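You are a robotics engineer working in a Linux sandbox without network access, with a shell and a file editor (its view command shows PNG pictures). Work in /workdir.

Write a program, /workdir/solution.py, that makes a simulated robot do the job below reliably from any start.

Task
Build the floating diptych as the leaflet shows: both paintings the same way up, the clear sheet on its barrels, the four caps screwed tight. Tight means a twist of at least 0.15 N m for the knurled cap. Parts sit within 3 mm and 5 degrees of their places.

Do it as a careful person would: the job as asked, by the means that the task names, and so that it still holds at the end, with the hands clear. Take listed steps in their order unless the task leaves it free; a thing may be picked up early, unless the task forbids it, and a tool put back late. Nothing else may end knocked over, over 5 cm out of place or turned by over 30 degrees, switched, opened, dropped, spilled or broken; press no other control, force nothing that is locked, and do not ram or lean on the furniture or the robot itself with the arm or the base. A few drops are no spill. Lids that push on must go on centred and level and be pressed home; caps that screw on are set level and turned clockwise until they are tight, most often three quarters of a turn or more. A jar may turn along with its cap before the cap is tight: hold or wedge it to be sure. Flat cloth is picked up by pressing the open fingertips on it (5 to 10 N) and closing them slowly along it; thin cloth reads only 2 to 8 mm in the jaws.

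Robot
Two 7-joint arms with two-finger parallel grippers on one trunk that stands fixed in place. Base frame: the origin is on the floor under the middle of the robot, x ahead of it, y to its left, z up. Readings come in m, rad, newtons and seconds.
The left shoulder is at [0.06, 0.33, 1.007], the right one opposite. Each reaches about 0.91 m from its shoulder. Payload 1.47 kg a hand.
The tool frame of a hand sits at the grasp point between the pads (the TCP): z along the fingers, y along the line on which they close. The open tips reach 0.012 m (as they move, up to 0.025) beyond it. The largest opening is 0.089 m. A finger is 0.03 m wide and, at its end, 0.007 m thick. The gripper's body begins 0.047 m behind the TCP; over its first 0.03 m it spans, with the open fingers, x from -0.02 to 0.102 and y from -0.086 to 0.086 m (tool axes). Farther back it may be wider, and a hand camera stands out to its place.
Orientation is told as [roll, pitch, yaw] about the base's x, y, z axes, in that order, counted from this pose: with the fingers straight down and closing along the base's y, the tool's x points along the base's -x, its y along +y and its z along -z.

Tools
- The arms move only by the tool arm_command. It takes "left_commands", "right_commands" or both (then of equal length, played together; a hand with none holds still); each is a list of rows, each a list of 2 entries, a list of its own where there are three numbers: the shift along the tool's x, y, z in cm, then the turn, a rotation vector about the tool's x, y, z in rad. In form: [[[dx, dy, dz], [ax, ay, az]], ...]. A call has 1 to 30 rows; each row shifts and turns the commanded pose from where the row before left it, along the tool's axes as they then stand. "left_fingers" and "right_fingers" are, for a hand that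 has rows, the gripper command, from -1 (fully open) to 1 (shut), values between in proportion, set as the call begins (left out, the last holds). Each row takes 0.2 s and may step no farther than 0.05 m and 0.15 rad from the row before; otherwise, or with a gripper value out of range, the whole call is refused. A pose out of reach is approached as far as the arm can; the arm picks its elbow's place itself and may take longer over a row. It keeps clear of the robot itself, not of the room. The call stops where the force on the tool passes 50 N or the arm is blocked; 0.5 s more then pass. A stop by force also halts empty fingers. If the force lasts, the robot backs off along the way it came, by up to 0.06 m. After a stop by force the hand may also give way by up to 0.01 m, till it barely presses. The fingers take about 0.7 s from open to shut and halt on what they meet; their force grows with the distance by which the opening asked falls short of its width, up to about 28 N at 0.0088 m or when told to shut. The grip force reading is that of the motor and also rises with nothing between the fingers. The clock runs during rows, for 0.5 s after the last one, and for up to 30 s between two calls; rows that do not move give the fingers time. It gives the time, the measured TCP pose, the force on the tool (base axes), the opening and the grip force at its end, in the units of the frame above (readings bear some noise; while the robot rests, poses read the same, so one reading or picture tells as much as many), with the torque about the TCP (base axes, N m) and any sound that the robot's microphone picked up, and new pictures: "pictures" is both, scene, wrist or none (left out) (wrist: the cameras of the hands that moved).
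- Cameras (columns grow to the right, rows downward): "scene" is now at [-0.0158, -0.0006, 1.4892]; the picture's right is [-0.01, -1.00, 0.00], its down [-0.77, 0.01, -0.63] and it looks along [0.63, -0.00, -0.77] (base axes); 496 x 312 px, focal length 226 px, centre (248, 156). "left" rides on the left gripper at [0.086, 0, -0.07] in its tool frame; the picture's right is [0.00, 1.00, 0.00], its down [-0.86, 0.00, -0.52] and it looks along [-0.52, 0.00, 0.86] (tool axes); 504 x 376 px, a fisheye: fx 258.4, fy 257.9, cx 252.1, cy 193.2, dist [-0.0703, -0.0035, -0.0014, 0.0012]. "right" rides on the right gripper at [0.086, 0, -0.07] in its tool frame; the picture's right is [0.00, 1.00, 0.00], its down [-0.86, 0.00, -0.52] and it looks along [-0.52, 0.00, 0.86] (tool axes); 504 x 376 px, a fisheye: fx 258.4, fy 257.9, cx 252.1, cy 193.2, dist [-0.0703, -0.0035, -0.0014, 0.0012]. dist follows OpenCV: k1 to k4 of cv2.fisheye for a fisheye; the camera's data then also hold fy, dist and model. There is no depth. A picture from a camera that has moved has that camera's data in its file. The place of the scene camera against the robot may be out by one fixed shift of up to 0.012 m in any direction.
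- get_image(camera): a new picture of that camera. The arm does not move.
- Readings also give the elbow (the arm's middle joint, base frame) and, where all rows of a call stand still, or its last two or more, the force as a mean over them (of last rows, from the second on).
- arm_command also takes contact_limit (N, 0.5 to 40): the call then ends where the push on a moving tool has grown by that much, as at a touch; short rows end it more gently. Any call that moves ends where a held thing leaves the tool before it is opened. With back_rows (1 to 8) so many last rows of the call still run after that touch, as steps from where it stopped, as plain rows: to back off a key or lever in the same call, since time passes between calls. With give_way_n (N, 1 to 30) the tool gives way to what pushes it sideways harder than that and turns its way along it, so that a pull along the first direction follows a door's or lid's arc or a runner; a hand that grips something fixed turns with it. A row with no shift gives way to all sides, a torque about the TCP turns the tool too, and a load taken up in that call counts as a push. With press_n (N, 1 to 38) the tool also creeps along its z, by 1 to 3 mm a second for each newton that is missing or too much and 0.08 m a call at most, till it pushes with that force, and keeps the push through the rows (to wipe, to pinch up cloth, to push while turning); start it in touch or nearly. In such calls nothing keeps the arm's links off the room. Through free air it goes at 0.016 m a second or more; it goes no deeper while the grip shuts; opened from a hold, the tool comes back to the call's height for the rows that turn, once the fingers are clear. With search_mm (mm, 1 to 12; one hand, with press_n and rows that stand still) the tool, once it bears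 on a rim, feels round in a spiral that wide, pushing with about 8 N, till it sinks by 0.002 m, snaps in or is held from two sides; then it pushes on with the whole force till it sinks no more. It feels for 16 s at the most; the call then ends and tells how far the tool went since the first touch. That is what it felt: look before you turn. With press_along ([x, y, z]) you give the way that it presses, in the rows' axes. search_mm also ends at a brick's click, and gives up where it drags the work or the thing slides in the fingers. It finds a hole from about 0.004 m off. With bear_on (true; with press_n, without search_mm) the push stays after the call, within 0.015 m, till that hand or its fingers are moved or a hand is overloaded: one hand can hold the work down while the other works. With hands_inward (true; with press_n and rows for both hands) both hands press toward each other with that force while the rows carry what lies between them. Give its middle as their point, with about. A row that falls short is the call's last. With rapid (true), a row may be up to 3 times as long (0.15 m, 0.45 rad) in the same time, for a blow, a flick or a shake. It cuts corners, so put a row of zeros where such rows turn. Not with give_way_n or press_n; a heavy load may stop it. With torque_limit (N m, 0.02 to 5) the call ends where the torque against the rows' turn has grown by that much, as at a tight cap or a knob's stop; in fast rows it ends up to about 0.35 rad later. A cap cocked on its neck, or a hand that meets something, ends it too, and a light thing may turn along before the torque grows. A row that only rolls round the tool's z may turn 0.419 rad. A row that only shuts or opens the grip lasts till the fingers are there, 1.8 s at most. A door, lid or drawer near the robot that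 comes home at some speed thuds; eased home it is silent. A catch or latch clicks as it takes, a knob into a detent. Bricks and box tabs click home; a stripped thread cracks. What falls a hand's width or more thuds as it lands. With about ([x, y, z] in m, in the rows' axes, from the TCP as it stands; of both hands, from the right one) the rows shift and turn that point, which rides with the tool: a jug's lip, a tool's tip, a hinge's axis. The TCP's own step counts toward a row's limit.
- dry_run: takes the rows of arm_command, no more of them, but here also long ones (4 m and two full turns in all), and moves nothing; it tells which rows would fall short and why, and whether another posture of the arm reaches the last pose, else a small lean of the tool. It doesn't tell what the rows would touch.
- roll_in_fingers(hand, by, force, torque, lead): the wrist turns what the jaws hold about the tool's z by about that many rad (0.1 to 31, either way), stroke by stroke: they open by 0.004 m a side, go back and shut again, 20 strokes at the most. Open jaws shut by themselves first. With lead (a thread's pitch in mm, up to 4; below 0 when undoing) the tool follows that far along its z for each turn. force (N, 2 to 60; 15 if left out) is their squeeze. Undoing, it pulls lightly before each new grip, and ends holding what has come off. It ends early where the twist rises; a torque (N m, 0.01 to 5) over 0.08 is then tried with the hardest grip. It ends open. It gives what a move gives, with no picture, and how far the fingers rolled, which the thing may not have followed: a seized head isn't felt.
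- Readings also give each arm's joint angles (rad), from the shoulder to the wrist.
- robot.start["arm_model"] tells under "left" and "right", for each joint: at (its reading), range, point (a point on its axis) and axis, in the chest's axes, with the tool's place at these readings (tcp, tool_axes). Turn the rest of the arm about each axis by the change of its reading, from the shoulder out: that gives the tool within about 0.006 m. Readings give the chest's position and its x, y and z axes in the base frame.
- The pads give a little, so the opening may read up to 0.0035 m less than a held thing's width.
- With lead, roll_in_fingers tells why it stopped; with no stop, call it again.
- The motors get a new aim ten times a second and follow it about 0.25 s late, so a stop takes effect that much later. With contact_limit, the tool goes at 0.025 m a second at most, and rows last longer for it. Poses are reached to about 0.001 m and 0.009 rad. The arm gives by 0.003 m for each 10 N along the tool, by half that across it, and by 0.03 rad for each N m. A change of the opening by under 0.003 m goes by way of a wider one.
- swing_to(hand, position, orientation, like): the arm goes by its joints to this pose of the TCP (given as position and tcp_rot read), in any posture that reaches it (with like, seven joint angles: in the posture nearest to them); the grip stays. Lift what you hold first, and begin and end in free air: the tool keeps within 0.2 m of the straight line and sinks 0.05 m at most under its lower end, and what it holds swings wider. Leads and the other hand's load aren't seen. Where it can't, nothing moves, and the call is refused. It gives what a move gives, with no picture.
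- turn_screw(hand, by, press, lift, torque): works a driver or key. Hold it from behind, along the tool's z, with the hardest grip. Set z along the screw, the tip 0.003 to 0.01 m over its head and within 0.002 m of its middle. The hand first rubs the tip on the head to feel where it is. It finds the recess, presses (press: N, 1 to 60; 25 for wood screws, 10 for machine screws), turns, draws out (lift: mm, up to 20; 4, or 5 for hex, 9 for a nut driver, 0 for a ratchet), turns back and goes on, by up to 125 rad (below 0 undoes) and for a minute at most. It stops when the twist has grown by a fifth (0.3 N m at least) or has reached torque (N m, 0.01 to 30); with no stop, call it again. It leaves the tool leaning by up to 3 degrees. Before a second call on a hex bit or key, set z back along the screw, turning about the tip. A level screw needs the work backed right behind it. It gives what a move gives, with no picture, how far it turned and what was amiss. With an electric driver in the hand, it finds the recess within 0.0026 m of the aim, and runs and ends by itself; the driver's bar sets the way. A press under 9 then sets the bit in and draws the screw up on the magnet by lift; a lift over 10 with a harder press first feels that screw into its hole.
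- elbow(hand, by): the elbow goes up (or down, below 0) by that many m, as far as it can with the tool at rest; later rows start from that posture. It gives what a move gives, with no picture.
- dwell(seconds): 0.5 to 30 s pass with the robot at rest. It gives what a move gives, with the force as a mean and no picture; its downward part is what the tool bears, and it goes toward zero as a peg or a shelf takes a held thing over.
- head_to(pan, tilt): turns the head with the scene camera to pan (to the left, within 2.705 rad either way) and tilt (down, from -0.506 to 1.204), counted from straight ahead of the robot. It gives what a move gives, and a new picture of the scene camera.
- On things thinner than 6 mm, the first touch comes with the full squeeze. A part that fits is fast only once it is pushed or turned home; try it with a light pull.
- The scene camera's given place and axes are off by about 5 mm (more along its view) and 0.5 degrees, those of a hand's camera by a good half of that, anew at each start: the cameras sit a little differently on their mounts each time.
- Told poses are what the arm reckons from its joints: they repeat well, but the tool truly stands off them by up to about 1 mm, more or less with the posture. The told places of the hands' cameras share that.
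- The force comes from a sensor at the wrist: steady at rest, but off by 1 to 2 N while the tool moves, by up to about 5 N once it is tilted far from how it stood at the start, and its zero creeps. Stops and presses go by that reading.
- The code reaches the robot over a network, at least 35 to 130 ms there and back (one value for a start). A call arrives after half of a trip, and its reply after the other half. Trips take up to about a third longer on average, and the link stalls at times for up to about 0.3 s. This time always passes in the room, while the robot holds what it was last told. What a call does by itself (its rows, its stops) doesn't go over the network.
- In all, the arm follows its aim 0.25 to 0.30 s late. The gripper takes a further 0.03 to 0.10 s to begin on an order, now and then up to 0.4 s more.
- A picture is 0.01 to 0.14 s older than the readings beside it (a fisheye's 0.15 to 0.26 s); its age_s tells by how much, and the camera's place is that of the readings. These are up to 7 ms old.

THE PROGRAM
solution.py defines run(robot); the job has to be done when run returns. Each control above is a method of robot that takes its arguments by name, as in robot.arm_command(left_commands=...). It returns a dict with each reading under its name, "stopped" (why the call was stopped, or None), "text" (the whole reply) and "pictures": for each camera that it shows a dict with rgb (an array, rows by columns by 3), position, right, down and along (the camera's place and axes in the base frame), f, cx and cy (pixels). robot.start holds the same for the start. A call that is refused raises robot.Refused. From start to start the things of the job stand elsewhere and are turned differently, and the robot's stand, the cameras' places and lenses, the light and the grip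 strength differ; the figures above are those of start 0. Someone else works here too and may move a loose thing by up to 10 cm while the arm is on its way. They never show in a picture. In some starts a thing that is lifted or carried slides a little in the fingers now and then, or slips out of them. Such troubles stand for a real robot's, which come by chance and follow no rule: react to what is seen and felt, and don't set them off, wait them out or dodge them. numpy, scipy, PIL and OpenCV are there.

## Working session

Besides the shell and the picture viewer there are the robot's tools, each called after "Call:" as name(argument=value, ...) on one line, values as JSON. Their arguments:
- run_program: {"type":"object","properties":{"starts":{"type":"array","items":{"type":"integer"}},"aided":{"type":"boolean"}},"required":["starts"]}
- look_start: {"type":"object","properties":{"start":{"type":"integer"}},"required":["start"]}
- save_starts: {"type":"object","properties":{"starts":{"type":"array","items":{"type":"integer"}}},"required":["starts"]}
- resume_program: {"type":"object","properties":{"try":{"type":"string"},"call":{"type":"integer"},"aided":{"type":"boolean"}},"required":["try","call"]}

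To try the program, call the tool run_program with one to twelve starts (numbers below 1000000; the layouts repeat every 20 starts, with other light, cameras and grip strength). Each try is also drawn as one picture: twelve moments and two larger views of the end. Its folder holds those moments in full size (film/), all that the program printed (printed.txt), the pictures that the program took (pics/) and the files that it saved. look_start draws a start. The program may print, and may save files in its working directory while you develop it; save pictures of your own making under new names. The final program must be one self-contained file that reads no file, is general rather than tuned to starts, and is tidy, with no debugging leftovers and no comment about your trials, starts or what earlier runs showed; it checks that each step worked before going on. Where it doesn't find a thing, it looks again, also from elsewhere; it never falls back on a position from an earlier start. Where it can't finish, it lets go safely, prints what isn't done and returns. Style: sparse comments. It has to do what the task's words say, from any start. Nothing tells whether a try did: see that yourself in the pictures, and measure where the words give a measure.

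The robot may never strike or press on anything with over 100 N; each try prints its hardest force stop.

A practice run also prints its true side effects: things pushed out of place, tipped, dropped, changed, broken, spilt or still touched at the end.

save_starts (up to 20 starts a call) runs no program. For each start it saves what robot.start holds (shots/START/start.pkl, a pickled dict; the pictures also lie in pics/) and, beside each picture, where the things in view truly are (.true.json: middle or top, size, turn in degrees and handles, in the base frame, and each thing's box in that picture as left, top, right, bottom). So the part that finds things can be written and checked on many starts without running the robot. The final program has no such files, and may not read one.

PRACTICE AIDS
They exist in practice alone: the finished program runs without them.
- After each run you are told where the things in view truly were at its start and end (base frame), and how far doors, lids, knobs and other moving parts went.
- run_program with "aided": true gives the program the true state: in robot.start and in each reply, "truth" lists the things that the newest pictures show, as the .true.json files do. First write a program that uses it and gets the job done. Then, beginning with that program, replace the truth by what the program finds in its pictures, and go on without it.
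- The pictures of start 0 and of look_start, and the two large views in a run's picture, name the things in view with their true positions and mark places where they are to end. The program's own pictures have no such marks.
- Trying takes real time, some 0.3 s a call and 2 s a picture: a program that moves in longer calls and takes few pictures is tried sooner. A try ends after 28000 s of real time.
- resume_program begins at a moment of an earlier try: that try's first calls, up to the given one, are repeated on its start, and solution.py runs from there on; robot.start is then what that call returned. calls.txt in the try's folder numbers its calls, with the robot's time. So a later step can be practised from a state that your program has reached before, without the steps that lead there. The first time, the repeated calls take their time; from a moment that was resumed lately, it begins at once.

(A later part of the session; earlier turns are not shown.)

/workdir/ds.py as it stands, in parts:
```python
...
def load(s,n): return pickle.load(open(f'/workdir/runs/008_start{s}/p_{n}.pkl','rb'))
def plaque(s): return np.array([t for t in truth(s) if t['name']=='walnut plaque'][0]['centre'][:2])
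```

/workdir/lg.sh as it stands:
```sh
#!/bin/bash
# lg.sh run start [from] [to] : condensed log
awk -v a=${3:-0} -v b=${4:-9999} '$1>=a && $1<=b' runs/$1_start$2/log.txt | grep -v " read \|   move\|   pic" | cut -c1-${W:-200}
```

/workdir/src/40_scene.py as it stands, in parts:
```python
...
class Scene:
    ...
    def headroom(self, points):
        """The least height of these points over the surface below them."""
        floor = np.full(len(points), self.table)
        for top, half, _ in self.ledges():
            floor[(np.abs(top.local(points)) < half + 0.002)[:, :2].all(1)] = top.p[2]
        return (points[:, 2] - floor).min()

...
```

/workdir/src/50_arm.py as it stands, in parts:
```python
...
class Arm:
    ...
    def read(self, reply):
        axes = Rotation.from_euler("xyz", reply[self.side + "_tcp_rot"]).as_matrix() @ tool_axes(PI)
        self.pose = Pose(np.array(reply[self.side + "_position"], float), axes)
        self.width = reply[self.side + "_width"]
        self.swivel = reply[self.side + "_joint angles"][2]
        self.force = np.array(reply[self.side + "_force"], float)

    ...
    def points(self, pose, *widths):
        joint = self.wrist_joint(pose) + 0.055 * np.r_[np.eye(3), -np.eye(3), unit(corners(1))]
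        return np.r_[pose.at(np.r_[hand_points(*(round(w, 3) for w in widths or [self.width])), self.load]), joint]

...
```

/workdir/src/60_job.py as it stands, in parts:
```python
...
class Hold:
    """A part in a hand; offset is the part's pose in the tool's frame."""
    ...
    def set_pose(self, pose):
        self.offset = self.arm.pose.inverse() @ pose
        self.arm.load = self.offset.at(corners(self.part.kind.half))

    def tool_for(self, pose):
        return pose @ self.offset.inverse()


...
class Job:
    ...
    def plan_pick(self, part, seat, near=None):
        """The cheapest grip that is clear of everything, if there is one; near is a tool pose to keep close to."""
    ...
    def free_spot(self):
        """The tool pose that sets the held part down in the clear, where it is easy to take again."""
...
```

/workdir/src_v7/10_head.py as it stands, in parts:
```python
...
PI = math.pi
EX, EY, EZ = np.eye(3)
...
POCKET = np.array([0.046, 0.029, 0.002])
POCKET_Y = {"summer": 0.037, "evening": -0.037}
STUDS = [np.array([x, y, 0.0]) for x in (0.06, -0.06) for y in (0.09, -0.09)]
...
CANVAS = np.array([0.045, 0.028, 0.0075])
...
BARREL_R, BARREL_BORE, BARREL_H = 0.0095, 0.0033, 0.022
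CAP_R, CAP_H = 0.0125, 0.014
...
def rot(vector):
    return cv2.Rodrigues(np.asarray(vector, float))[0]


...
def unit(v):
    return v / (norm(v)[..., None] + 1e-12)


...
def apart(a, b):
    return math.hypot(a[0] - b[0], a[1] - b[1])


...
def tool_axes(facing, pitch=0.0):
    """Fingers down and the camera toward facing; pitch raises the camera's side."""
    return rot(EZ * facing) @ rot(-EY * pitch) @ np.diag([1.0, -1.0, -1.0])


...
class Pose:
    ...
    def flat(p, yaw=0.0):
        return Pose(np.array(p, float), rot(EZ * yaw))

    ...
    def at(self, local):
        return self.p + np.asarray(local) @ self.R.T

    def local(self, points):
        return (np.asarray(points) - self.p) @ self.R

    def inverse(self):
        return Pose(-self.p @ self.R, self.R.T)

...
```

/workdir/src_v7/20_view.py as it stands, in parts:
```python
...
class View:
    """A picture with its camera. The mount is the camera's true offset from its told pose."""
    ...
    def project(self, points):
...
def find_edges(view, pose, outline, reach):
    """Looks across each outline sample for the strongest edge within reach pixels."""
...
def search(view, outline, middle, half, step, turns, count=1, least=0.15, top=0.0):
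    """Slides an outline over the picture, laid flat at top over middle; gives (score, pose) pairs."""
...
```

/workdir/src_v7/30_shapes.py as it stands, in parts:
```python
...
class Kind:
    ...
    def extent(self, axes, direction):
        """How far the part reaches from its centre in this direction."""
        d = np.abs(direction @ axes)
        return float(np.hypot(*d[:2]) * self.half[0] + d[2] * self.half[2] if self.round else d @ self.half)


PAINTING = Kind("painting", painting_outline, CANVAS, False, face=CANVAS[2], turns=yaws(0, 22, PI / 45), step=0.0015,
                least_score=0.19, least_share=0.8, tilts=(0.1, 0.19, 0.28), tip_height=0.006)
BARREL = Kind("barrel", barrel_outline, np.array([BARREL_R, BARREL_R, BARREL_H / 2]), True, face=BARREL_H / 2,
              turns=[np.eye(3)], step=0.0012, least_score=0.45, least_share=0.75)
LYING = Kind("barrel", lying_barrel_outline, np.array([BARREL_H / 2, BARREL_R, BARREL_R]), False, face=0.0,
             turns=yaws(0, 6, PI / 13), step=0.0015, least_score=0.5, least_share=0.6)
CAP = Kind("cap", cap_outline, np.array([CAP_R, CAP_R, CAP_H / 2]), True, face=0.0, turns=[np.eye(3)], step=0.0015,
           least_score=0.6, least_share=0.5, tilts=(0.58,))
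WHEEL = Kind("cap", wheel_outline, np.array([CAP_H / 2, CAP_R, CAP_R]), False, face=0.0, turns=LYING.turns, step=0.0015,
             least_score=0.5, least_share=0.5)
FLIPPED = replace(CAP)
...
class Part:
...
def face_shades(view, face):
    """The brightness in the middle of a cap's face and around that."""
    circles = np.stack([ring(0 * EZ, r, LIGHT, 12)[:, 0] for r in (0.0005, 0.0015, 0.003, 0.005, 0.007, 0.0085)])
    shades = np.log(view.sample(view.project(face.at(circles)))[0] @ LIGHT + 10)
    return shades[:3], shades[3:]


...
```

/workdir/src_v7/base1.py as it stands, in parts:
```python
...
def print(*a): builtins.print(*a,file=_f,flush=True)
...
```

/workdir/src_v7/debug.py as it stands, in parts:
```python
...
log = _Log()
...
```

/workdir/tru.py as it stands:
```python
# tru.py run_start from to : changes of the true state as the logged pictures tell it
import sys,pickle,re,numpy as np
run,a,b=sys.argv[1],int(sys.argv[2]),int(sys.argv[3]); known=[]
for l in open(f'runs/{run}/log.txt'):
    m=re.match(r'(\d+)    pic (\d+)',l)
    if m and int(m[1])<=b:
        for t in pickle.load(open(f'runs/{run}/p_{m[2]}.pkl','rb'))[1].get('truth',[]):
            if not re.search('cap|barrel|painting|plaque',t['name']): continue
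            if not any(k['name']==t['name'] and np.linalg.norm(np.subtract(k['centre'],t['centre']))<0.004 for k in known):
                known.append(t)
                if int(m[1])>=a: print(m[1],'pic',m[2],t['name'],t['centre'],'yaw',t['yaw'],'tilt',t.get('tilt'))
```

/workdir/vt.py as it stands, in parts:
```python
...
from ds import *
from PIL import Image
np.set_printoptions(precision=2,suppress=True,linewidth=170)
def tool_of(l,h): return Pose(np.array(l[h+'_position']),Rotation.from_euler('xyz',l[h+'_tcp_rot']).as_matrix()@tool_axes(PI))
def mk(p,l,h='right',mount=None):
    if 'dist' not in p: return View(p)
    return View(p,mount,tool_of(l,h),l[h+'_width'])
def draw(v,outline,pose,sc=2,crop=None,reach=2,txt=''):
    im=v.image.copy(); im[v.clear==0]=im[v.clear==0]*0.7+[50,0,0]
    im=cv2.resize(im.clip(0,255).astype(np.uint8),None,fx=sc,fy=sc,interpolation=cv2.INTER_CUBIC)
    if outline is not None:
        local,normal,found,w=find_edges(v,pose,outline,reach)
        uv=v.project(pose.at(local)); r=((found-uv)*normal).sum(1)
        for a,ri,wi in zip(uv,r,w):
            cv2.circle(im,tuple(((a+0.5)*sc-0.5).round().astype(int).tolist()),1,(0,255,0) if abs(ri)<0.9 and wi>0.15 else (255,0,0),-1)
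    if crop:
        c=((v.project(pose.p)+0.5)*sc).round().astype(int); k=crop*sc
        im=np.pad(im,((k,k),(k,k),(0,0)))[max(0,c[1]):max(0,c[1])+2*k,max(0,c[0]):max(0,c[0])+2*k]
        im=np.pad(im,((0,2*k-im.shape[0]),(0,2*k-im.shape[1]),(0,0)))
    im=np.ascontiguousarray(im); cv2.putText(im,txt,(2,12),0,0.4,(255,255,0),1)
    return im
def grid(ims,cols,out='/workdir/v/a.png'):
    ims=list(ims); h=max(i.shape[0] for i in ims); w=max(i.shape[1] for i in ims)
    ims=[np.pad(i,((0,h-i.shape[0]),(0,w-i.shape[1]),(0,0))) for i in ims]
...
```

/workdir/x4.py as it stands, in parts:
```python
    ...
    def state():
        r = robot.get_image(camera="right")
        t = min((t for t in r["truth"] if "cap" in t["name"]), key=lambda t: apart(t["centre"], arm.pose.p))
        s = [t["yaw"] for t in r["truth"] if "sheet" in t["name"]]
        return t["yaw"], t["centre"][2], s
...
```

```bash
cd /workdir && awk '$1>=262 && $1<=303' runs/024_start1059/log.txt | grep "move\|MISHAP\|grip" | cut -c1-210; python tru.py 024_start1059 250 480; W=150 ./lg.sh 024 1059 440 485
```

```text
262    move ((r [0.7131 -0.1295 0.8470] (-0 -0.6 0.9) 5 (0.3 0 0.1) 0.0417 q (0.3 0.78 -0.05)))  532.6 
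264    move ((r [0.7133 -0.1284 0.8041] (-0.5 0.3 -1) 2 (0.4 0.3 0.2) 0.0417 q (0.3 0.84 -0.04)))  534.1 
265    move ((r [0.7143 -0.1286 0.7791] (0.5 0.1 0) 3 (0.4 0.3 0.1) 0.0417 q (0.29 0.88 -0.04))) {'contact_limit': 5} 536.5 
266    move ((r [0.7142 -0.1286 0.7791] (-0.1 0 0) 8 (0.3 -0.1 0.4) 0.0252 q (0.3 0.88 -0.04)))  538.2 
267 grip rest [1.0288 0.2033 0.0000] 0.84 21 0.0252
268    move ((r [0.7139 -0.1290 0.8496] (-0.3 -0.4 0.5) 3 (0.4 -0.1 0.3) 0.0207 q (0.29 0.78 -0.04)))  540.4 stopped in row 5 (right hand): the held thing left the tool; the comma
268 MISHAP screwing on cap 2 the cap slipped out
269    move ((r [0.7139 -0.1290 0.8497] (0 0 0.1) 0 (0.5 -0.1 0.2) 0.0417 q (0.29 0.78 -0.04)))  541.9 
270    move ((r [0.7139 -0.1290 0.8497] (0 0 0) 0 (0.4 0.1 0.4) 0.0417 q (0.29 0.78 -0.04)))  543.1 
271    move ((r [0.7275 -0.1211 0.8716] (-0.1 0.9 0.1) 4 (0.1 0.1 0.3) 0.0888 q (0.43 0.87 -0.21)))  545.4 
273    move ((r [0.7137 -0.1290 0.8468] (0 -0.6 0.7) 7 (0.4 0.3 -0.2) 0.0417 q (0.19 0.85 0.1)))  549.4 
275    move ((r [0.7136 -0.1321 0.8042] (-0.1 -0.3 -0.9) 11 (0.2 0.7 -0.4) 0.0417 q (0.27 0.95 0.05)))  551.3 
276    move ((r [0.7138 -0.1314 0.7794] (0.1 0.4 0.3) 3 (0.3 0.4 0) 0.0417 q (0.26 0.97 0.05))) {'contact_limit': 5} 553.7 
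277    move ((r [0.7139 -0.1314 0.7799] (0.1 0 0.5) 1 (0.4 0.1 0.1) 0.0252 q (0.26 0.97 0.05)))  555.2 
278    move ((r [0.7133 -0.1315 0.8517] (-0.6 -0.1 -0) 4 (0.2 0.1 -0.1) 0.0204 q (0.26 0.88 0.06)))  557.6 stopped in row 5 (right hand): the held thing left the tool; the comma
278 MISHAP screwing on cap 2 the cap slipped out
279    move ((r [0.7133 -0.1315 0.8517] (0 0 0) 0 (0.2 0.3 -0.2) 0.042 q (0.26 0.88 0.06)))  559.4 
280    move ((r [0.7133 -0.1315 0.8517] (0 0 0) 0 (0.3 0.2 -0.2) 0.042 q (0.26 0.88 0.06)))  560.5 
281    move ((r [0.7273 -0.1238 0.8713] (-0.1 -0.2 -0.2) 6 (0.3 0.1 0.2) 0.0888 q (0.39 0.87 -0.17)))  563.5 
283    move ((r [0.6957 -0.1301 0.8441] (0.6 0.1 -0) 4 (0.4 0.2 0) 0.0423 q (0.52 0.83 -0.34)))  567.1 
285    move ((r [0.6956 -0.1308 0.8029] (-0 -0.2 -0.2) 3 (0.3 -0.2 -0.1) 0.0423 q (0.52 0.89 -0.33)))  568.8 
286    move ((r [0.6955 -0.1299 0.7776] (-0.1 0.7 0.5) 3 (0.1 0 0.2) 0.0423 q (0.53 0.93 -0.35))) {'contact_limit': 5} 571.1 
287    move ((r [0.6955 -0.1297 0.7777] (0 0.2 0.1) 9 (0.2 0 0) 0.0252 q (0.54 0.93 -0.36)))  572.7 
288 grip rest [1.8 -0.1 -0.0] 0.62 15 0.0252
289    move ((r [0.6957 -0.1305 0.8470] (0.2 -0.8 -0.8) 8 (0.2 0 -1.1) 0.0252 q (0.54 0.85 -0.37)))  574.4 
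290    move ((r [0.6451 -0.0677 0.8834] (-0.3 -0.1 0.7) 7 (0.4 0.1 0.1) 0.0204 q (0.5 0.66 -0.11)))  578.3 stopped in row 14 (right hand): the held thing left the tool; the comm
290 MISHAP screwing on cap 2 stopped in row 14 (right hand): the held thing left the tool; the commanded pose is now the measured one
291    move ((r [0.6451 -0.0677 0.8834] (0 0 0) 0 (0.4 0.2 0.1) 0.0417 q (0.5 0.66 -0.11)))  579.9 
292    move ((r [0.6451 -0.0677 0.8834] (0 0 0) 0 (0.3 0.2 0.1) 0.0417 q (0.5 0.66 -0.11)))  581 
293    move ((r [0.6802 -0.0521 0.9128] (0.1 -0 0.1) 5 (0.3 0.2 0.3) 0.0885 q (0.49 0.84 -0.13)))  582.4 
295    move ((r [0.6809 -0.1380 0.8436] (-0.4 0.2 -0.5) 6 (0.4 0.2 0.2) 0.0423 q (0.38 0.74 -0.12)))  585 
297    move ((r [0.6872 -0.1230 0.8454] (0.5 -0.1 -0.7) 6 (0.1 0 -0.3) 0.0423 q (0.37 0.9 -0.02)))  587.6 
299    move ((r [0.6871 -0.1227 0.8090] (-0.4 -0 0.9) 7 (0.2 0.1 0.3) 0.0423 q (0.37 0.93 -0.02)))  589 
300    move ((r [0.6880 -0.1222 0.7814] (0.5 0.5 -0.7) 4 (0.1 -0.1 0.2) 0.0423 q (0.37 0.98 -0.02))) {'contact_limit': 5} 591.4 
301    move ((r [0.6880 -0.1222 0.7813] (0 0 -0.1) 0 (0.1 0.1 0) 0.0252 q (0.37 0.98 -0.02)))  593.1 
302    move ((r [0.6878 -0.1225 0.8530] (-0.2 -0.3 1.7) 2 (0.4 -0.2 0.2) 0.0204 q (0.37 0.89 -0.02)))  595 stopped in row 5 (right hand): the held thing left the tool; the comma
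302 MISHAP screwing on cap 2 the cap slipped out
303    move ((r [0.6877 -0.1226 0.8529] (-0.1 -0.1 -0.1) 0 (0.2 -0.2 0.2) 0.0423 q (0.37 0.89 -0.02)))  596.6 
261 pic 65 knurled cap [0.714, -0.13, 0.756] yaw -24.0 tilt 0
282 pic 70 knurled cap [0.696, -0.131, 0.756] yaw -21.0 tilt 0
294 pic 73 knurled cap [0.683, -0.135, 0.761] yaw 159.0 tilt 87
306 pic 76 knurled cap [0.691, -0.141, 0.761] yaw 157.0 tilt 87
321 pic 79 knurled cap [0.584, -0.155, 0.756] yaw -158.0 tilt 0
328 pic 81 knurled cap [0.644, -0.069, 0.862] yaw -172.0 tilt 0
335 pic 82 knurled cap [0.646, -0.069, 0.803] yaw -172.0 tilt 0
357 pic 85 knurled cap [0.591, -0.153, 0.756] yaw 104.0 tilt 0
371 pic 87 knurled cap [0.598, -0.112, 0.756] yaw 112.0 tilt 0
398 pic 92 knurled cap [0.552, 0.074, 0.8] yaw 47.0 tilt 0
413 pic 95 knurled cap [0.546, 0.117, 0.8] yaw 17.0 tilt 0
428 pic 99 knurled cap [0.56, -0.318, 0.756] yaw 71.0 tilt 0
444 pic 102 knurled cap [0.546, -0.161, 0.756] yaw 93.0 tilt 0
453 pic 105 knurled cap [0.525, 0.11, 0.862] yaw 123.0 tilt 0
464 pic 106 knurled cap [0.522, 0.106, 0.805] yaw 126.0 tilt 27
440 FAULT 7 0.02 0.69 [0.5433 -0.1295 0.8260]
440 MISHAP screwing on cap 3 injected drop
442 == screwing on cap 3
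444 plaque [1.1 -1.3 0.0] 0.0096 0.96 102
444 plan cap C [0.5458 -0.1609 0.7557] right 0 True lean/twist ([-0.0000 -0.0000 0.0000] -0.07253) 0.042
446 examine cap ((C 1 0 0.8 32) (W 0.38 0 0.35 14) (W 0.39 0 0.35 14) (W 0.44 0 0.4 16) (W 0.41 0 0.35 14) (W 0.43 0 0.4 16) (W 0.66 0 0.62 25) (W 0.6
446   is cap [0.5455 -0.1601 0.7557] 0 0
450 grip rest [0.5022 -0.0048 0.0002] 0.92 22 0.0252
453 grip air [0.1398 0.0999 0.0838] 1 24 | [-0.0671 0.1118 0.3211] [-0.0000 -0.0022 -0.0000] 1 24
453 plaque [0.8367 -1.0955 -0.0003] 0.0084 1 103
453 stud [0.3 2.3 -0.0] 0.54 13
456 stud tip 10.69
457 probe [0.0000 0.0000] [-0.5 -0.4 10.4]
458 probe [0.5000 0.2500] [0.9 0.8 10.5]
459 probe [0.5000 -0.5000] [0.4 -0.5 10.1]
460 probe [-0.5000 0.7500] [-0.4 0.9 10.1]
461 probe [-1.5 0.0] [-1.1 -0.2 6.8]
464 plaque [0.3367 0.2890 -0.0004] 0.0083 1 91
464 seated? cap [-2.2 -2.2 0.0] [0.0000 0.0000 -0.0000] 0.42 17
466 plaque [-0.3270 0.2977 -0.0003] 0.0052 1 76
466 seated? cap [-2.5 -3.8 -0.0] [0.0000 -0.0000 -0.0000] 0.53 21
466 MISHAP screwing on cap 3 the cap is not on its seat
466 == screwing on cap 3
468 plaque [0.1529 -0.2825 -0.0002] 0.0096 0.98 122
468 plan cap C [0.5209 0.1053 0.7997] right 0.22 True lean/twist ([0.1058 -0.1064 0.0000] 0.02759) 0.042
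470 examine cap ((C 0.6 0 0.59 16) (W 0.39 0 0.34 10) (W 0.28 0 0.24 7) (W 0.54 0 0.48 11) (W 0.56 0 0.5 12) (W 0.36 0 0.3 8) (W 0.35 0 0.31 9) (W 0.4
470   is cap [0.5220 0.1069 0.8052] 0.81 0
470 plan cap W [0.5220 0.1069 0.8052] right 0.27 False lean/twist ([-0.1087 0.1034 0.0000] 0.04921) 0.042
472 examine cap ((C 0.46 0 0.27 8) (C 0.75 0 0.59 17) (W 0.4 0 0.34 10) (W 0.45 0 0.39 11) (W 0.27 0 0.21 6) (W 0.55 0 0.5 14) (W 0.42 0 0.38 10) (W 0
472   is cap [0.4981 0.0769 0.7612] -0.63 0
472 plan cap C [0.4919 0.0836 0.7557] right 5.58 True lean/twist ([0.0000 0.0000 -0.0000] -0.7774) 0.042
474 examine cap ()
474 plan cap C [0.4753 0.0700 0.7557] right 0.89 True lean/twist ([0.0000 0.0000 -0.0000] -0.5207) 0.042
476 examine cap ()
476 plan cap W [0.6422 0.1367 0.8068] left 1.04 False lean/twist ([-0.1500 -0.0006 0.0000] 1.818) 0.042
480 examine cap ((W 0.61 0.08 0.61 17))
480   is cap [0.6494 0.1587 0.8061] -0 0.08
480 plan cap W [0.6494 0.1587 0.8061] left 1.54 False lean/twist ([0.0011 0.0713 -0.0000] 0.2676) 0.042
482 examine cap ()
482 plan cap W [0.5993 0.2822 0.7612] left 6.97 False lean/twist ([0.0038 0.1500 -0.0000] 0.05827) 0.042
484 examine cap ((W 0.55 0 0.5 20) (W 0.41 0 0.35 14) (W 0.55 0 0.5 20))
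484   is cap [0.6023 0.2765 0.7612] 1.63 0
484 plan cap W [0.6023 0.2765 0.7612] left 7.5 False lean/twist ([-0.1497 -0.0094 0.0000] 1.642) 0.042
```

```bash
cd /workdir && cat > sim.py <<'EOF'
# offline Job with a state taken from a logged picture
import pickle,types,glob,numpy as np
G={}
for f in sorted(glob.glob('/workdir/src/[1-8]0_*.py')): exec(compile(open(f).read(),f,'exec'),G)
globals().update(G)
np.set_printoptions(precision=4,suppress=True,linewidth=200)
class L:
    on=True
    def __call__(s,*a):
        if s.on: print(*a)
G['log']=log=L()
G['kind_name']=kind_name=lambda kind:{PAINTING: "P", BARREL: "B", LYING: "L", CAP: "C", WHEEL: "W", FLIPPED: "F"}[kind]
def pic(run,n):
    p,l,side,m,state,(tp,tR,w)=pickle.load(open(f'/workdir/runs/{run}/p_{n}.pkl','rb'))
    v=View(p,m,Pose(tp,tR),w); v.reply=l; v.side=side; v.state={k:Pose(*x) for k,x in state.items()}; v.m=m
    return v
def job_of(v,paintings=0,barrels=0,sheet=False,caps=0):
    start=pickle.load(open(sorted(glob.glob('/workdir/shots/*/start.pkl'))[0],'rb'))
    job=Job(types.SimpleNamespace(start=start,Refused=KeyError)); sc=job.scene
    sc.board,sc.plaque,sc.leaflet,sc.sheet=(v.state[k] for k in ('board','plaque','leaflet','sheet'))
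    sc.stand=sc.plaque@Pose.flat([-0.01,0.3,0.029])
    for name,y in list(POCKET_Y.items())[:paintings]: sc.seats.append(Part(PAINTING,Pose.flat([0,y,CANVAS[2]-2*POCKET[2]]),name))
    for s in STUDS[:barrels]: sc.seats.append(Part(BARREL,Pose.flat(s+EZ*BARREL_H/2),'barrel'))
    for s in STUDS[:caps]: sc.seats.append(Part(CAP,Pose.flat(s+EZ*0.033),'cap'))
    sc.sheet_on=sheet
    arm=job.left if v.side=='left' else job.right
    arm.pose,arm.width=v.tool,v.width
    return job
def truth(v,pat='cap|barrel|painting'):
    import re
    return [(t['name'],t['centre'],t['yaw'],t.get('tilt')) for t in v.reply.get('truth',[]) if re.search(pat,t['name'])]
EOF
cat > t50.py <<'EOF'
from sim import *
v=pic('024_start1048',108); job=job_of(v,2,4,True,3); sc=job.scene
part=Part(FLIPPED,Pose.flat([0.4651,-0.1054,0.7559]),'cap'); sc.sightings=[part]
seat=Pose.flat(STUDS[3]+EZ*0.036)
plan=job.plan_pick(part,seat,v.tool); print(plan.grip)
arm=plan.arm; arm.pose=plan.tool
job.hold=h=Hold(arm,part,plan.grip,plan.tool.inverse()@part.pose); h.set_pose(h.pose)
pitch=min(h.grip.pitch+1.4,1.2)
pose=Pose(np.array([0.46,-0.15,0]),tool_axes(1.5,pitch)@h.offset.R); pose.p[2]=sc.board.p[2]+CAP.extent(pose.R,EZ)
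tool=h.tool_for(pose); pts=arm.points(tool,h.grip.opening)
i=pts[:,2].argmin(); print('headroom',sc.headroom(pts),tool.local(pts[i]),pose.p,pose.R)
try: job.free_spot()
except Mishap as e: print(e)
EOF
python t50.py; grep -h -B1 -A3 "plan cap F" runs/01[5-9]*/log.txt | grep -v "move\|pic" | cut -c1-150 | head -30; grep -h "aside cap" runs/0[12]*/log.txt | cut -c1-120
```

```text
277 aside cap [0.4356 0.0209 0.7548] False ([0.1044 -0.1118 0.0000] -0.000303)
291 aside cap [0.4356 0.0209 0.7549] False ([0.0962 -0.1030 0.0000] -0.0002787)
322 aside cap [0.4353 -0.0491 0.7548] False ([0.0911 -0.1217 0.0000] 1.088e-05)
338 aside cap [0.4356 0.0209 0.7548] False ([0.1038 -0.1111 0.0000] -5.742e-05)
352 aside cap [0.4356 0.0209 0.7548] False ([0.1010 -0.1082 0.0000] -0.0003333)
366 aside cap [0.4356 0.0209 0.7549] False ([0.0962 -0.1030 0.0000] -0.0001993)
380 aside cap [0.4356 0.0209 0.7548] False ([0.1010 -0.1082 0.0000] 0.0001326)
227 aside cap [0.3862 0.0197 0.7556] False ([-0.0000 -0.0000 0.0000] -0.0004193)
241 aside cap [0.3862 0.0197 0.7557] False ([0.0029 -0.0027 0.0000] -0.0002974)
277 aside cap [0.3862 0.0197 0.7556] False ([-0.0088 0.0082 0.0000] -0.0004231)
317 aside cap [0.3862 0.0197 0.7556] False ([-0.0088 0.0082 0.0000] -0.0006373)
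171 aside cap [0.3847 0.1216 0.7561] False ([0.0666 -0.0479 0.0000] 0.0004717)
187 aside cap [0.5342 -0.0539 0.7563] False ([0.0398 -0.0683 0.0000] 0.0009059)
203 aside cap [0.3849 0.1916 0.7572] False ([0.0696 -0.0434 0.0000] 0.001055)
223 aside cap [0.3846 0.0866 0.7561] False ([0.0647 -0.0504 0.0000] 0.001016)
239 aside cap [0.3848 0.1566 0.7561] False ([0.0665 -0.0444 0.0000] 0.0008637)
255 aside cap [0.3848 0.1566 0.7561] False ([0.0665 -0.0444 0.0000] 0.0003905)
279 aside cap [0.3848 0.1566 0.7570] False ([0.0707 -0.0472 0.0000] 0.0007126)
295 aside cap [0.3845 0.0516 0.7561] False ([0.0640 -0.0544 0.0000] 0.000629)
227 aside cap [0.3351 0.1205 0.7566] False ([0.0017 -0.0010 0.0000] 0)
237 aside cap [0.3846 0.1197 0.7621] False ([-0.1216 0.0878 0.0000] 0)
269 aside cap [0.4355 0.0199 0.7620] False ([-0.1023 0.1097 0.0000] 0)
305 aside cap [0.4355 0.0199 0.7621] False ([0.1023 -0.1097 0.0000] 0)
275 aside cap [0.4865 0.0202 0.7607] False ([0.0952 -0.1159 0.0000] 0)
438 aside cap [0.4865 0.0202 0.7596] False ([0.2856 -0.3478 0.0000] 0)
270 aside cap [0.3354 0.0210 0.7615] False ([-0.1180 0.0926 0.0000] 0)
307 aside cap [0.3354 0.0210 0.7613] False ([0.1180 -0.0926 0.0000] 0)
58 aside cap [0.6152 -0.0549 0.7626] True ([1.0591 0.5642 -0.0000] 1.981)
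82 aside cap [0.6152 -0.0549 0.7584] True ([1.0591 0.5642 -0.0000] 1.972)
70 aside cap [0.6163 -0.3450 0.7624] True ([1.2000 0.0022 -0.0000] 2.021)
97 aside cap [0.6763 -0.3449 0.7583] True ([1.2000 0.0056 -0.0000] 1.975)
443 aside cap [0.6356 -0.1537 0.7583] True 0.52 ([1.1367 0.3847 -0.0000] 1.981)
502 aside cap [0.6356 -0.1537 0.7577] True 0.53 ([1.0419 0.3527 -0.0000] 1.971)
537 aside cap [0.6356 -0.1537 0.7557] False 0.52 ([0.0000 0.0000 -0.0000] 0)
803 aside cap [0.6356 -0.1537 0.7601] False 0.52 ([0.1318 -0.4303 0.0000] 0)
296 aside cap [0.5339 -0.2064 0.7616] False 0.53 ([0.0379 -0.1451 0.0000] 0)
339 aside cap [0.5339 -0.2064 0.7617] False 0.52 ([0.0757 -0.2903 0.0000] 0)
650 aside cap [0.5353 -0.1050 0.7622] False 0.53 ([0.0642 -0.1356 0.0000] 0)
278 aside cap [0.6347 -0.1543 0.7614] False 0.52 ([0.0439 -0.1434 0.0000] 0)
319 aside cap [0.6347 -0.1543 0.7605] False 0.52 ([0.0877 -0.2869 0.0000] 0)
278 aside cap [0.4751 -0.0546 0.7616] False 0.55 ([-0.0829 0.1250 0.0000] 0)
270 aside cap [0.4357 -0.0542 0.7617] False 0.53 ([-0.0000 0.0000 0.0000] 0)
254 aside cap [0.5343 -0.2046 0.7608] False 0.53 ([0.0384 -0.1450 0.0000] 0)
293 aside cap [0.5343 -0.2046 0.7607] False 0.52 ([0.0384 -0.1450 0.0000] 0)
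292 aside cap [0.5852 -0.0545 0.7613] False 0.53 ([0.0697 -0.1328 0.0000] 0)
254 aside cap [0.5343 -0.1050 0.7621] False 0.52 ([0.0643 -0.1355 0.0000] 0)
266 aside cap [0.5849 -0.1548 0.7614] False 0.53 ([-0.0475 0.1423 0.0000] 0)
304 aside cap [0.5849 -0.1548 0.7619] False 0.53 ([0.0475 -0.1423 0.0000] 0)
362 aside cap [0.5039 -0.0537 0.7603] True 0.59 ([0.9998 0.6636 -0.0000] 2.026)
379 aside cap [0.5039 -0.0537 0.7588] True 0.59 ([0.9998 0.6636 -0.0000] 2.031)
410 aside cap [0.5940 0.0161 0.7562] False 0.6 ([0.0000 0.0000 -0.0000] 0.0009187)
426 aside cap [0.5640 0.0162 0.7588] True 0.56 ([1.1681 0.2748 -0.0000] 1.611)
447 aside cap [0.5940 0.0161 0.7620] False 0.53 ([0.0816 -0.1259 0.0000] -4.441e-16)
502 aside cap [0.5640 0.0162 0.7562] False 0.52 ([0.1699 -0.2473 0.0000] 0.002496)
263 aside cap [0.4844 -0.1546 0.7614] False 0.52 ([0.0573 -0.1386 0.0000] 0)
299 aside cap [0.3944 -0.1545 0.7616] False 0.62 ([-0.0697 0.1328 0.0000] 0)
501 aside cap [0.4648 -0.1050 0.7585] True 0.54 ([1.0316 0.6130 -0.0000] 2.079)
314 aside cap [0.5842 -0.1550 0.7583] True 0.53 ([1.1268 0.4127 -0.0000] 2.011)
350 aside cap [0.5842 -0.1550 0.7619] False 0.53 ([0.0474 -0.1423 0.0000] 0)
377 aside cap [0.5842 -0.1550 0.7557] False 0.53 ([0.0000 0.0000 -0.0000] 0)
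423 aside cap [0.5842 -0.1550 0.7614] False 0.52 ([-0.0474 0.1423 0.0000] 0)Traceback (most recent call last):
  File "/workdir/t50.py", line 1, in <module>
    from sim import *
  File "/workdir/sim.py", line 4, in <module>
    for f in sorted(glob.glob('/workdir/src/[1-8]0_*.py')): exec(compile(open(f).read(),f,'exec'),G)
                                                                 ~~~~~~~^^^^^^^^^^^^^^^^^^^^^^^^^
  File "/workdir/src/70_sheet.py", line 4
    def notch(self, arm, sheet, back=0.0):
IndentationError: unexpected indent
```

```bash
cd /workdir && python - <<'EOF'
s=open('sim.py').read()
s=s.replace("""for f in sorted(glob.glob('/workdir/src/[1-8]0_*.py')): exec(compile(open(f).read(),f,'exec'),G)""","""import sys
SRC=''.join(open(f).read() for f in sorted(glob.glob('/workdir/src/[1-8]0_*.py'))); open('/workdir/v/all.py','w').write(SRC)
G['__name__']='sim'
exec(compile(SRC,'/workdir/v/all.py','exec'),G); del G['__name__']""")
s+='''
from PIL import Image
def draw(v,outline=None,pose=None,sc=2,crop=None,reach=2,txt=''):
    im=v.image.copy(); im[v.clear==0]=im[v.clear==0]*0.7+[50,0,0]
    im=cv2.resize(im.clip(0,255).astype(np.uint8),None,fx=sc,fy=sc,interpolation=cv2.INTER_CUBIC)
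    if outline is not None:
        local,normal,found,w=find_edges(v,pose,outline,reach)
        uv=v.project(pose.at(local)); r=((found-uv)*normal).sum(1)
        for a,ri,wi in zip(uv,r,w):
            cv2.circle(im,tuple(((a+0.5)*sc-0.5).round().astype(int).tolist()),1,(0,255,0) if abs(ri)<0.9 and wi>0.15 else (255,0,0),-1)
    if crop:
        c=((v.project(pose.p)+0.5)*sc).round().astype(int); k=crop*sc
        im=np.pad(im,((k,k),(k,k),(0,0)))[max(0,c[1]):max(0,c[1])+2*k,max(0,c[0]):max(0,c[0])+2*k]
        im=np.pad(im,((0,2*k-im.shape[0]),(0,2*k-im.shape[1]),(0,0)))
    im=np.ascontiguousarray(im); cv2.putText(im,txt,(2,12),0,0.4,(255,255,0),1)
    return im
def grid(ims,cols,out='/workdir/v/a.png'):
    ims=list(ims); h=max(i.shape[0] for i in ims); w=max(i.shape[1] for i in ims)
    ims=[np.pad(i,((0,h-i.shape[0]),(0,w-i.shape[1]),(0,0))) for i in ims]
    ims+=[np.zeros_like(ims[0])]*(-len(ims)%cols)
    Image.fromarray(np.vstack([np.hstack(ims[i:i+cols]) for i in range(0,len(ims),cols)])).save(out)
'''
open('sim.py','w').write(s)
EOF
python t50.py
```

```text
Grip(cost=0.0, tool=Pose(p=array([0.0059, 0.0034, 0.0234]), R=array([[ 0.8563,  0.5   , -0.1294],
       [ 0.4944, -0.866 , -0.0747],
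       [-0.1494,  0.    , -0.9888]])), pitch=-0.15, width=0.025, opening=0.042, upends=True, askew=False)
headroom -0.004464244200380163 [-0.0191  0.0046  0.0336] [ 0.46   -0.15    0.7626] [[ 0.5122 -0.8561 -0.069 ]
 [ 0.1538  0.1705 -0.9733]
 [ 0.845   0.4879  0.219 ]]
there is no free spot on the table
```

```bash
cd /workdir && cat > t51.py <<'EOF'
from sim import *
import re,os
log.on=False
ims=[]
for d in sorted(glob.glob('runs/0[12]*')):
    if not os.path.exists(d+'/log.txt') or int(d[5:8])<15: continue
    L=open(d+'/log.txt').read().split('\n'); last=None; cur=None
    for i,l in enumerate(L):
        m=re.match(r'(\d+)    pic (\d+)',l)
        if m: last=int(m[2])
        m=re.match(r'(\d+)   is cap \[(.*)\] (\S+) (\S+)',l)
        if m: cur=(last,np.array(m[2].split(),float),float(m[3]))
        m=re.match(r'(\d+) aside cap \[(.*)\] True',l)
        if m and cur:
            nxt=[x for x in L[i:] if 'examine cap' in x][:1]
            es=re.findall(r'\((\w) ([\d.]+)',nxt[0]) if nxt else []
            res=max(es,key=lambda e:float(e[1]))[0] if es else '?'
            v=pic(d[5:],cur[0]); pose=Pose.flat(cur[1],cur[2])
            side=unit(pose.local(v.eye.p))[0]
            mid,ar=face_shades(v,pose@Pose(np.sign(side)*EX*CAP_H/2,rot(EY*PI/2)))
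            print(d,cur,'->',res,'side %.2f'%side,'max %.2f min %.2f'%(mid.max()-np.median(ar),mid.min()-np.median(ar)),truth(v,'cap') and [t for t in truth(v,'cap') if apart(t[1],cur[1])<0.01])
            ims.append(draw(v,None,pose,sc=4,crop=30,txt=f'{d[5:]} {res} {side:.2f}'))
grid(ims,5)
EOF
python t51.py
```

```text
runs/015_start1010 (17, array([ 0.555 , -0.2722,  0.7559]), 0.0) -> ? side 0.49 max 0.12 min 0.00 [('knurled cap', [0.555, -0.272, 0.756], -117.0, 0)]
runs/015_start1010 (17, array([ 0.555 , -0.2722,  0.7559]), 0.0) -> ? side 0.49 max 0.12 min 0.00 [('knurled cap', [0.555, -0.272, 0.756], -117.0, 0)]
runs/015_start1016 (17, array([ 0.5308, -0.2308,  0.7557]), 0.01) -> ? side 0.50 max 0.10 min -0.04 [('knurled cap', [0.53, -0.231, 0.756], 160.0, 0)]
runs/015_start1016 (17, array([ 0.5308, -0.2308,  0.7557]), 0.01) -> ? side 0.50 max 0.10 min -0.04 [('knurled cap', [0.53, -0.231, 0.756], 160.0, 0)]
runs/016_start1020 (102, array([ 0.5022, -0.4803,  0.7522]), 0.84) -> C side 0.58 max 0.04 min -0.06 [('knurled cap', [0.502, -0.481, 0.752], 141.0, 87)]
runs/016_start1020 (114, array([ 0.4244, -0.2059,  0.7522]), 2.69) -> C side 0.65 max 0.07 min -0.05 [('knurled cap', [0.424, -0.206, 0.752], -107.0, 87)]
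runs/024_start1041 (91, array([0.474 , 0.2008, 0.8057]), 1.94) -> W side 0.59 max 0.06 min -0.11 [('knurled cap', [0.476, 0.198, 0.804], -28.0, 21)]
runs/024_start1041 (93, array([ 0.4996, -0.0572,  0.7617]), -1.05) -> C side 0.60 max 0.06 min -0.04 [('knurled cap', [0.5, -0.058, 0.762], 34.0, 90)]
runs/024_start1041 (101, array([ 0.6274, -0.0364,  0.7617]), 1.2) -> C side 0.61 max 0.03 min -0.06 [('knurled cap', [0.629, -0.037, 0.761], 169.0, 87)]
runs/024_start1048 (106, array([ 0.4121, -0.103 ,  0.7614]), -0.28) -> F side 0.60 max 0.35 min -0.06 [('knurled cap', [0.412, -0.104, 0.761], -115.0, 87)]
runs/024_start1059 (78, array([ 0.6912, -0.1403,  0.7612]), 1.15) -> C side 0.60 max 0.06 min -0.03 [('knurled cap', [0.691, -0.141, 0.761], 157.0, 87)]
```

View /workdir/v/a.png

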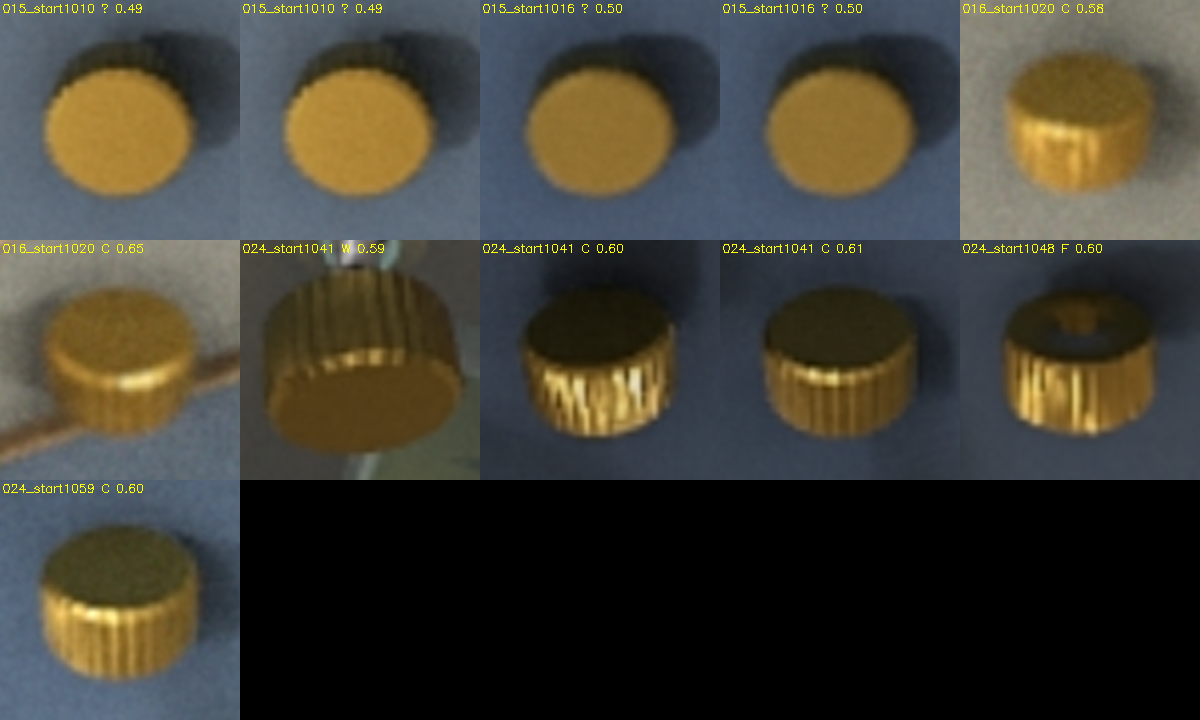

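```bash
cd /workdir && python tru.py 024_start1054 150 300; W=190 ./lg.sh 024 1054 164 180; echo ...; W=190 ./lg.sh 024 1054 262 300; grep -n "pic" runs/024_start1054/log.txt | awk -F'[: ]+' '$2>=164 && $2<=170 || $2>=262 && $2<=296 {printf "%s:%s ", $2,$4}'
```

```text
152 pic 43 spacer barrel [0.595, -0.02, 0.778] yaw -63.0 tilt 0
168 pic 46 spacer barrel [0.564, 0.071, 0.783] yaw -156.0 tilt 55
185 pic 50 spacer barrel [0.477, -0.107, 0.76] yaw -42.0 tilt 180
199 pic 52 spacer barrel [0.508, 0.218, 0.758] yaw -22.0 tilt 90
217 pic 55 spacer barrel [0.448, -0.242, 0.76] yaw 37.0 tilt 180
232 pic 57 spacer barrel [0.459, -0.136, 0.758] yaw -26.0 tilt 90
246 pic 59 spacer barrel [0.445, -0.154, 0.76] yaw 66.0 tilt 180
255 pic 62 spacer barrel [0.498, 0.163, 0.835] yaw 82.0 tilt 179
257 pic 63 spacer barrel [0.599, 0.105, 0.914] yaw 75.0 tilt 176
259 pic 64 spacer barrel [0.475, 0.161, 0.835] yaw 80.0 tilt 179
265 pic 65 spacer barrel [0.475, 0.161, 0.778] yaw 80.0 tilt 180
164 FAULT 3 0.019 0.33 [0.5724 0.0566 0.8315]
164 MISHAP setting barrel 3 injected drop
166 == setting barrel 3
168 plaque [-0.7540 -0.9068 0.0005] -0.0034 0.98 123
170 plaque [0.3896 0.7654 -0.0011] -0.0061 0.95 132
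172 plaque [-0.3455 -0.5593 0.0019] -0.0028 0.97 107
172 plan barrel L [0.5467 -0.1358 0.7586] right 0.05 False lean/twist ([0.0128 0.1495 -0.0000] -0.429) 0.036
174 examine barrel ((B 0.33 0 0.28 11) (L 0.38 0 0.32 9) (L 0.38 0 0.32 9) (L 0.41 0 0.36 10) (L 0.34 0 0.29 10) (L 0.34 0 0.29 10) (L 0.94 0 0.88 30) (L 0.94 0 0.88 30) (L 0.47 0 0.41 14) (
174   is barrel [0.5481 -0.1359 0.7586] -0.09 0
178 aside barrel [0.4755 -0.1042 0.7619] True 0.55 ([1.0372 0.6035 -0.0000] 2.076)
...
262 probe [0.0000 0.0000] [-0.0694 0.3085 0.1903]
265 plaque [-0.2067 -0.5057 0.0017] -0.0026 0.98 95
265 seated? barrel [-0.1 1.3 0.0] [-0.0000 0.0000 0.0000] 0.92 22
265 == setting barrel 4
265 plan barrel L [0.6463 -0.0003 0.7586] right 3.74 False lean/twist ([0.0710 0.1321 -0.0000] 2.181) 0.036
267 examine barrel ()
267 plan barrel L [0.4333 -0.1843 0.7586] right 0.05 False lean/twist ([0.0026 0.1500 -0.0000] -0.3505) 0.036
269 examine barrel ()
269 plan barrel L [0.3021 -0.0475 0.7496] right 0.02 False lean/twist ([-0.1020 0.1099 0.0000] -0.1019) 0.036
271 examine barrel ()
271 plan barrel L [0.4212 -0.0039 0.7586] right 0.14 False lean/twist ([-0.0490 -0.1418 0.0000] 1.989) 0.036
273 examine barrel ()
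273 plan barrel B [0.6158 0.2865 0.7601] left 2.01 True lean/twist ([0.0000 0.0000 -0.0000] 0.07731) 0.036
276 examine barrel ()
276 plan barrel B [0.5727 0.0574 0.7891] right 0.52 True lean/twist ([-0.0000 0.1500 0.0000] -0.6139) 0.036
279 examine barrel ((B 0.43 0.13 0.43 15) (L 0.32 0 0.26 9))
279 plan barrel L [0.4652 0.2703 0.7586] right 6.25 False lean/twist ([-0.0007 -0.1500 0.0000] 2.106) 0.036
281 examine barrel ()
294 survey ((bL [0.2854 0.1319 0.7496] 0.07) (cC [0.5992 -0.1706 0.7561] 0.21) (cC [0.4015 -0.3270 0.7561] 0.19) (cC [0.3596 -0.2021 0.7561] 0.17) (cC [0.3244 -0.2467 0.7471] 0.09)) 12
294 plan barrel L [0.2854 0.1319 0.7496] right 0.01 False lean/twist ([-0.1476 0.0266 0.0000] 0.2534) 0.036
296 examine barrel ()
296 MISHAP setting barrel 4 the barrel can't be made out
296 == setting barrel 4
296 plan barrel L [0.2871 -0.0441 0.7496] right 0.04 False lean/twist ([-0.1403 0.0531 0.0000] 0.2755) 0.036
298 examine barrel ()
168:46 170:47 265:65 267:66 269:67 271:68 273:69 276:70 279:71 281:72 286:73 288:74 290:75 292:76 294:77 296:78 
```

```bash
cd /workdir && cat > t52.py <<'EOF'
from sim import *
ims=[]
for n in (46,47,48,70,73):
    v=pic('024_start1054',n); ims.append(draw(v,None,Pose.flat([0.564,0.071,0.783]),sc=4,crop=45,txt=str(n)))
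grid(ims,3)
EOF
python t52.py
```

```text
(no output)
```

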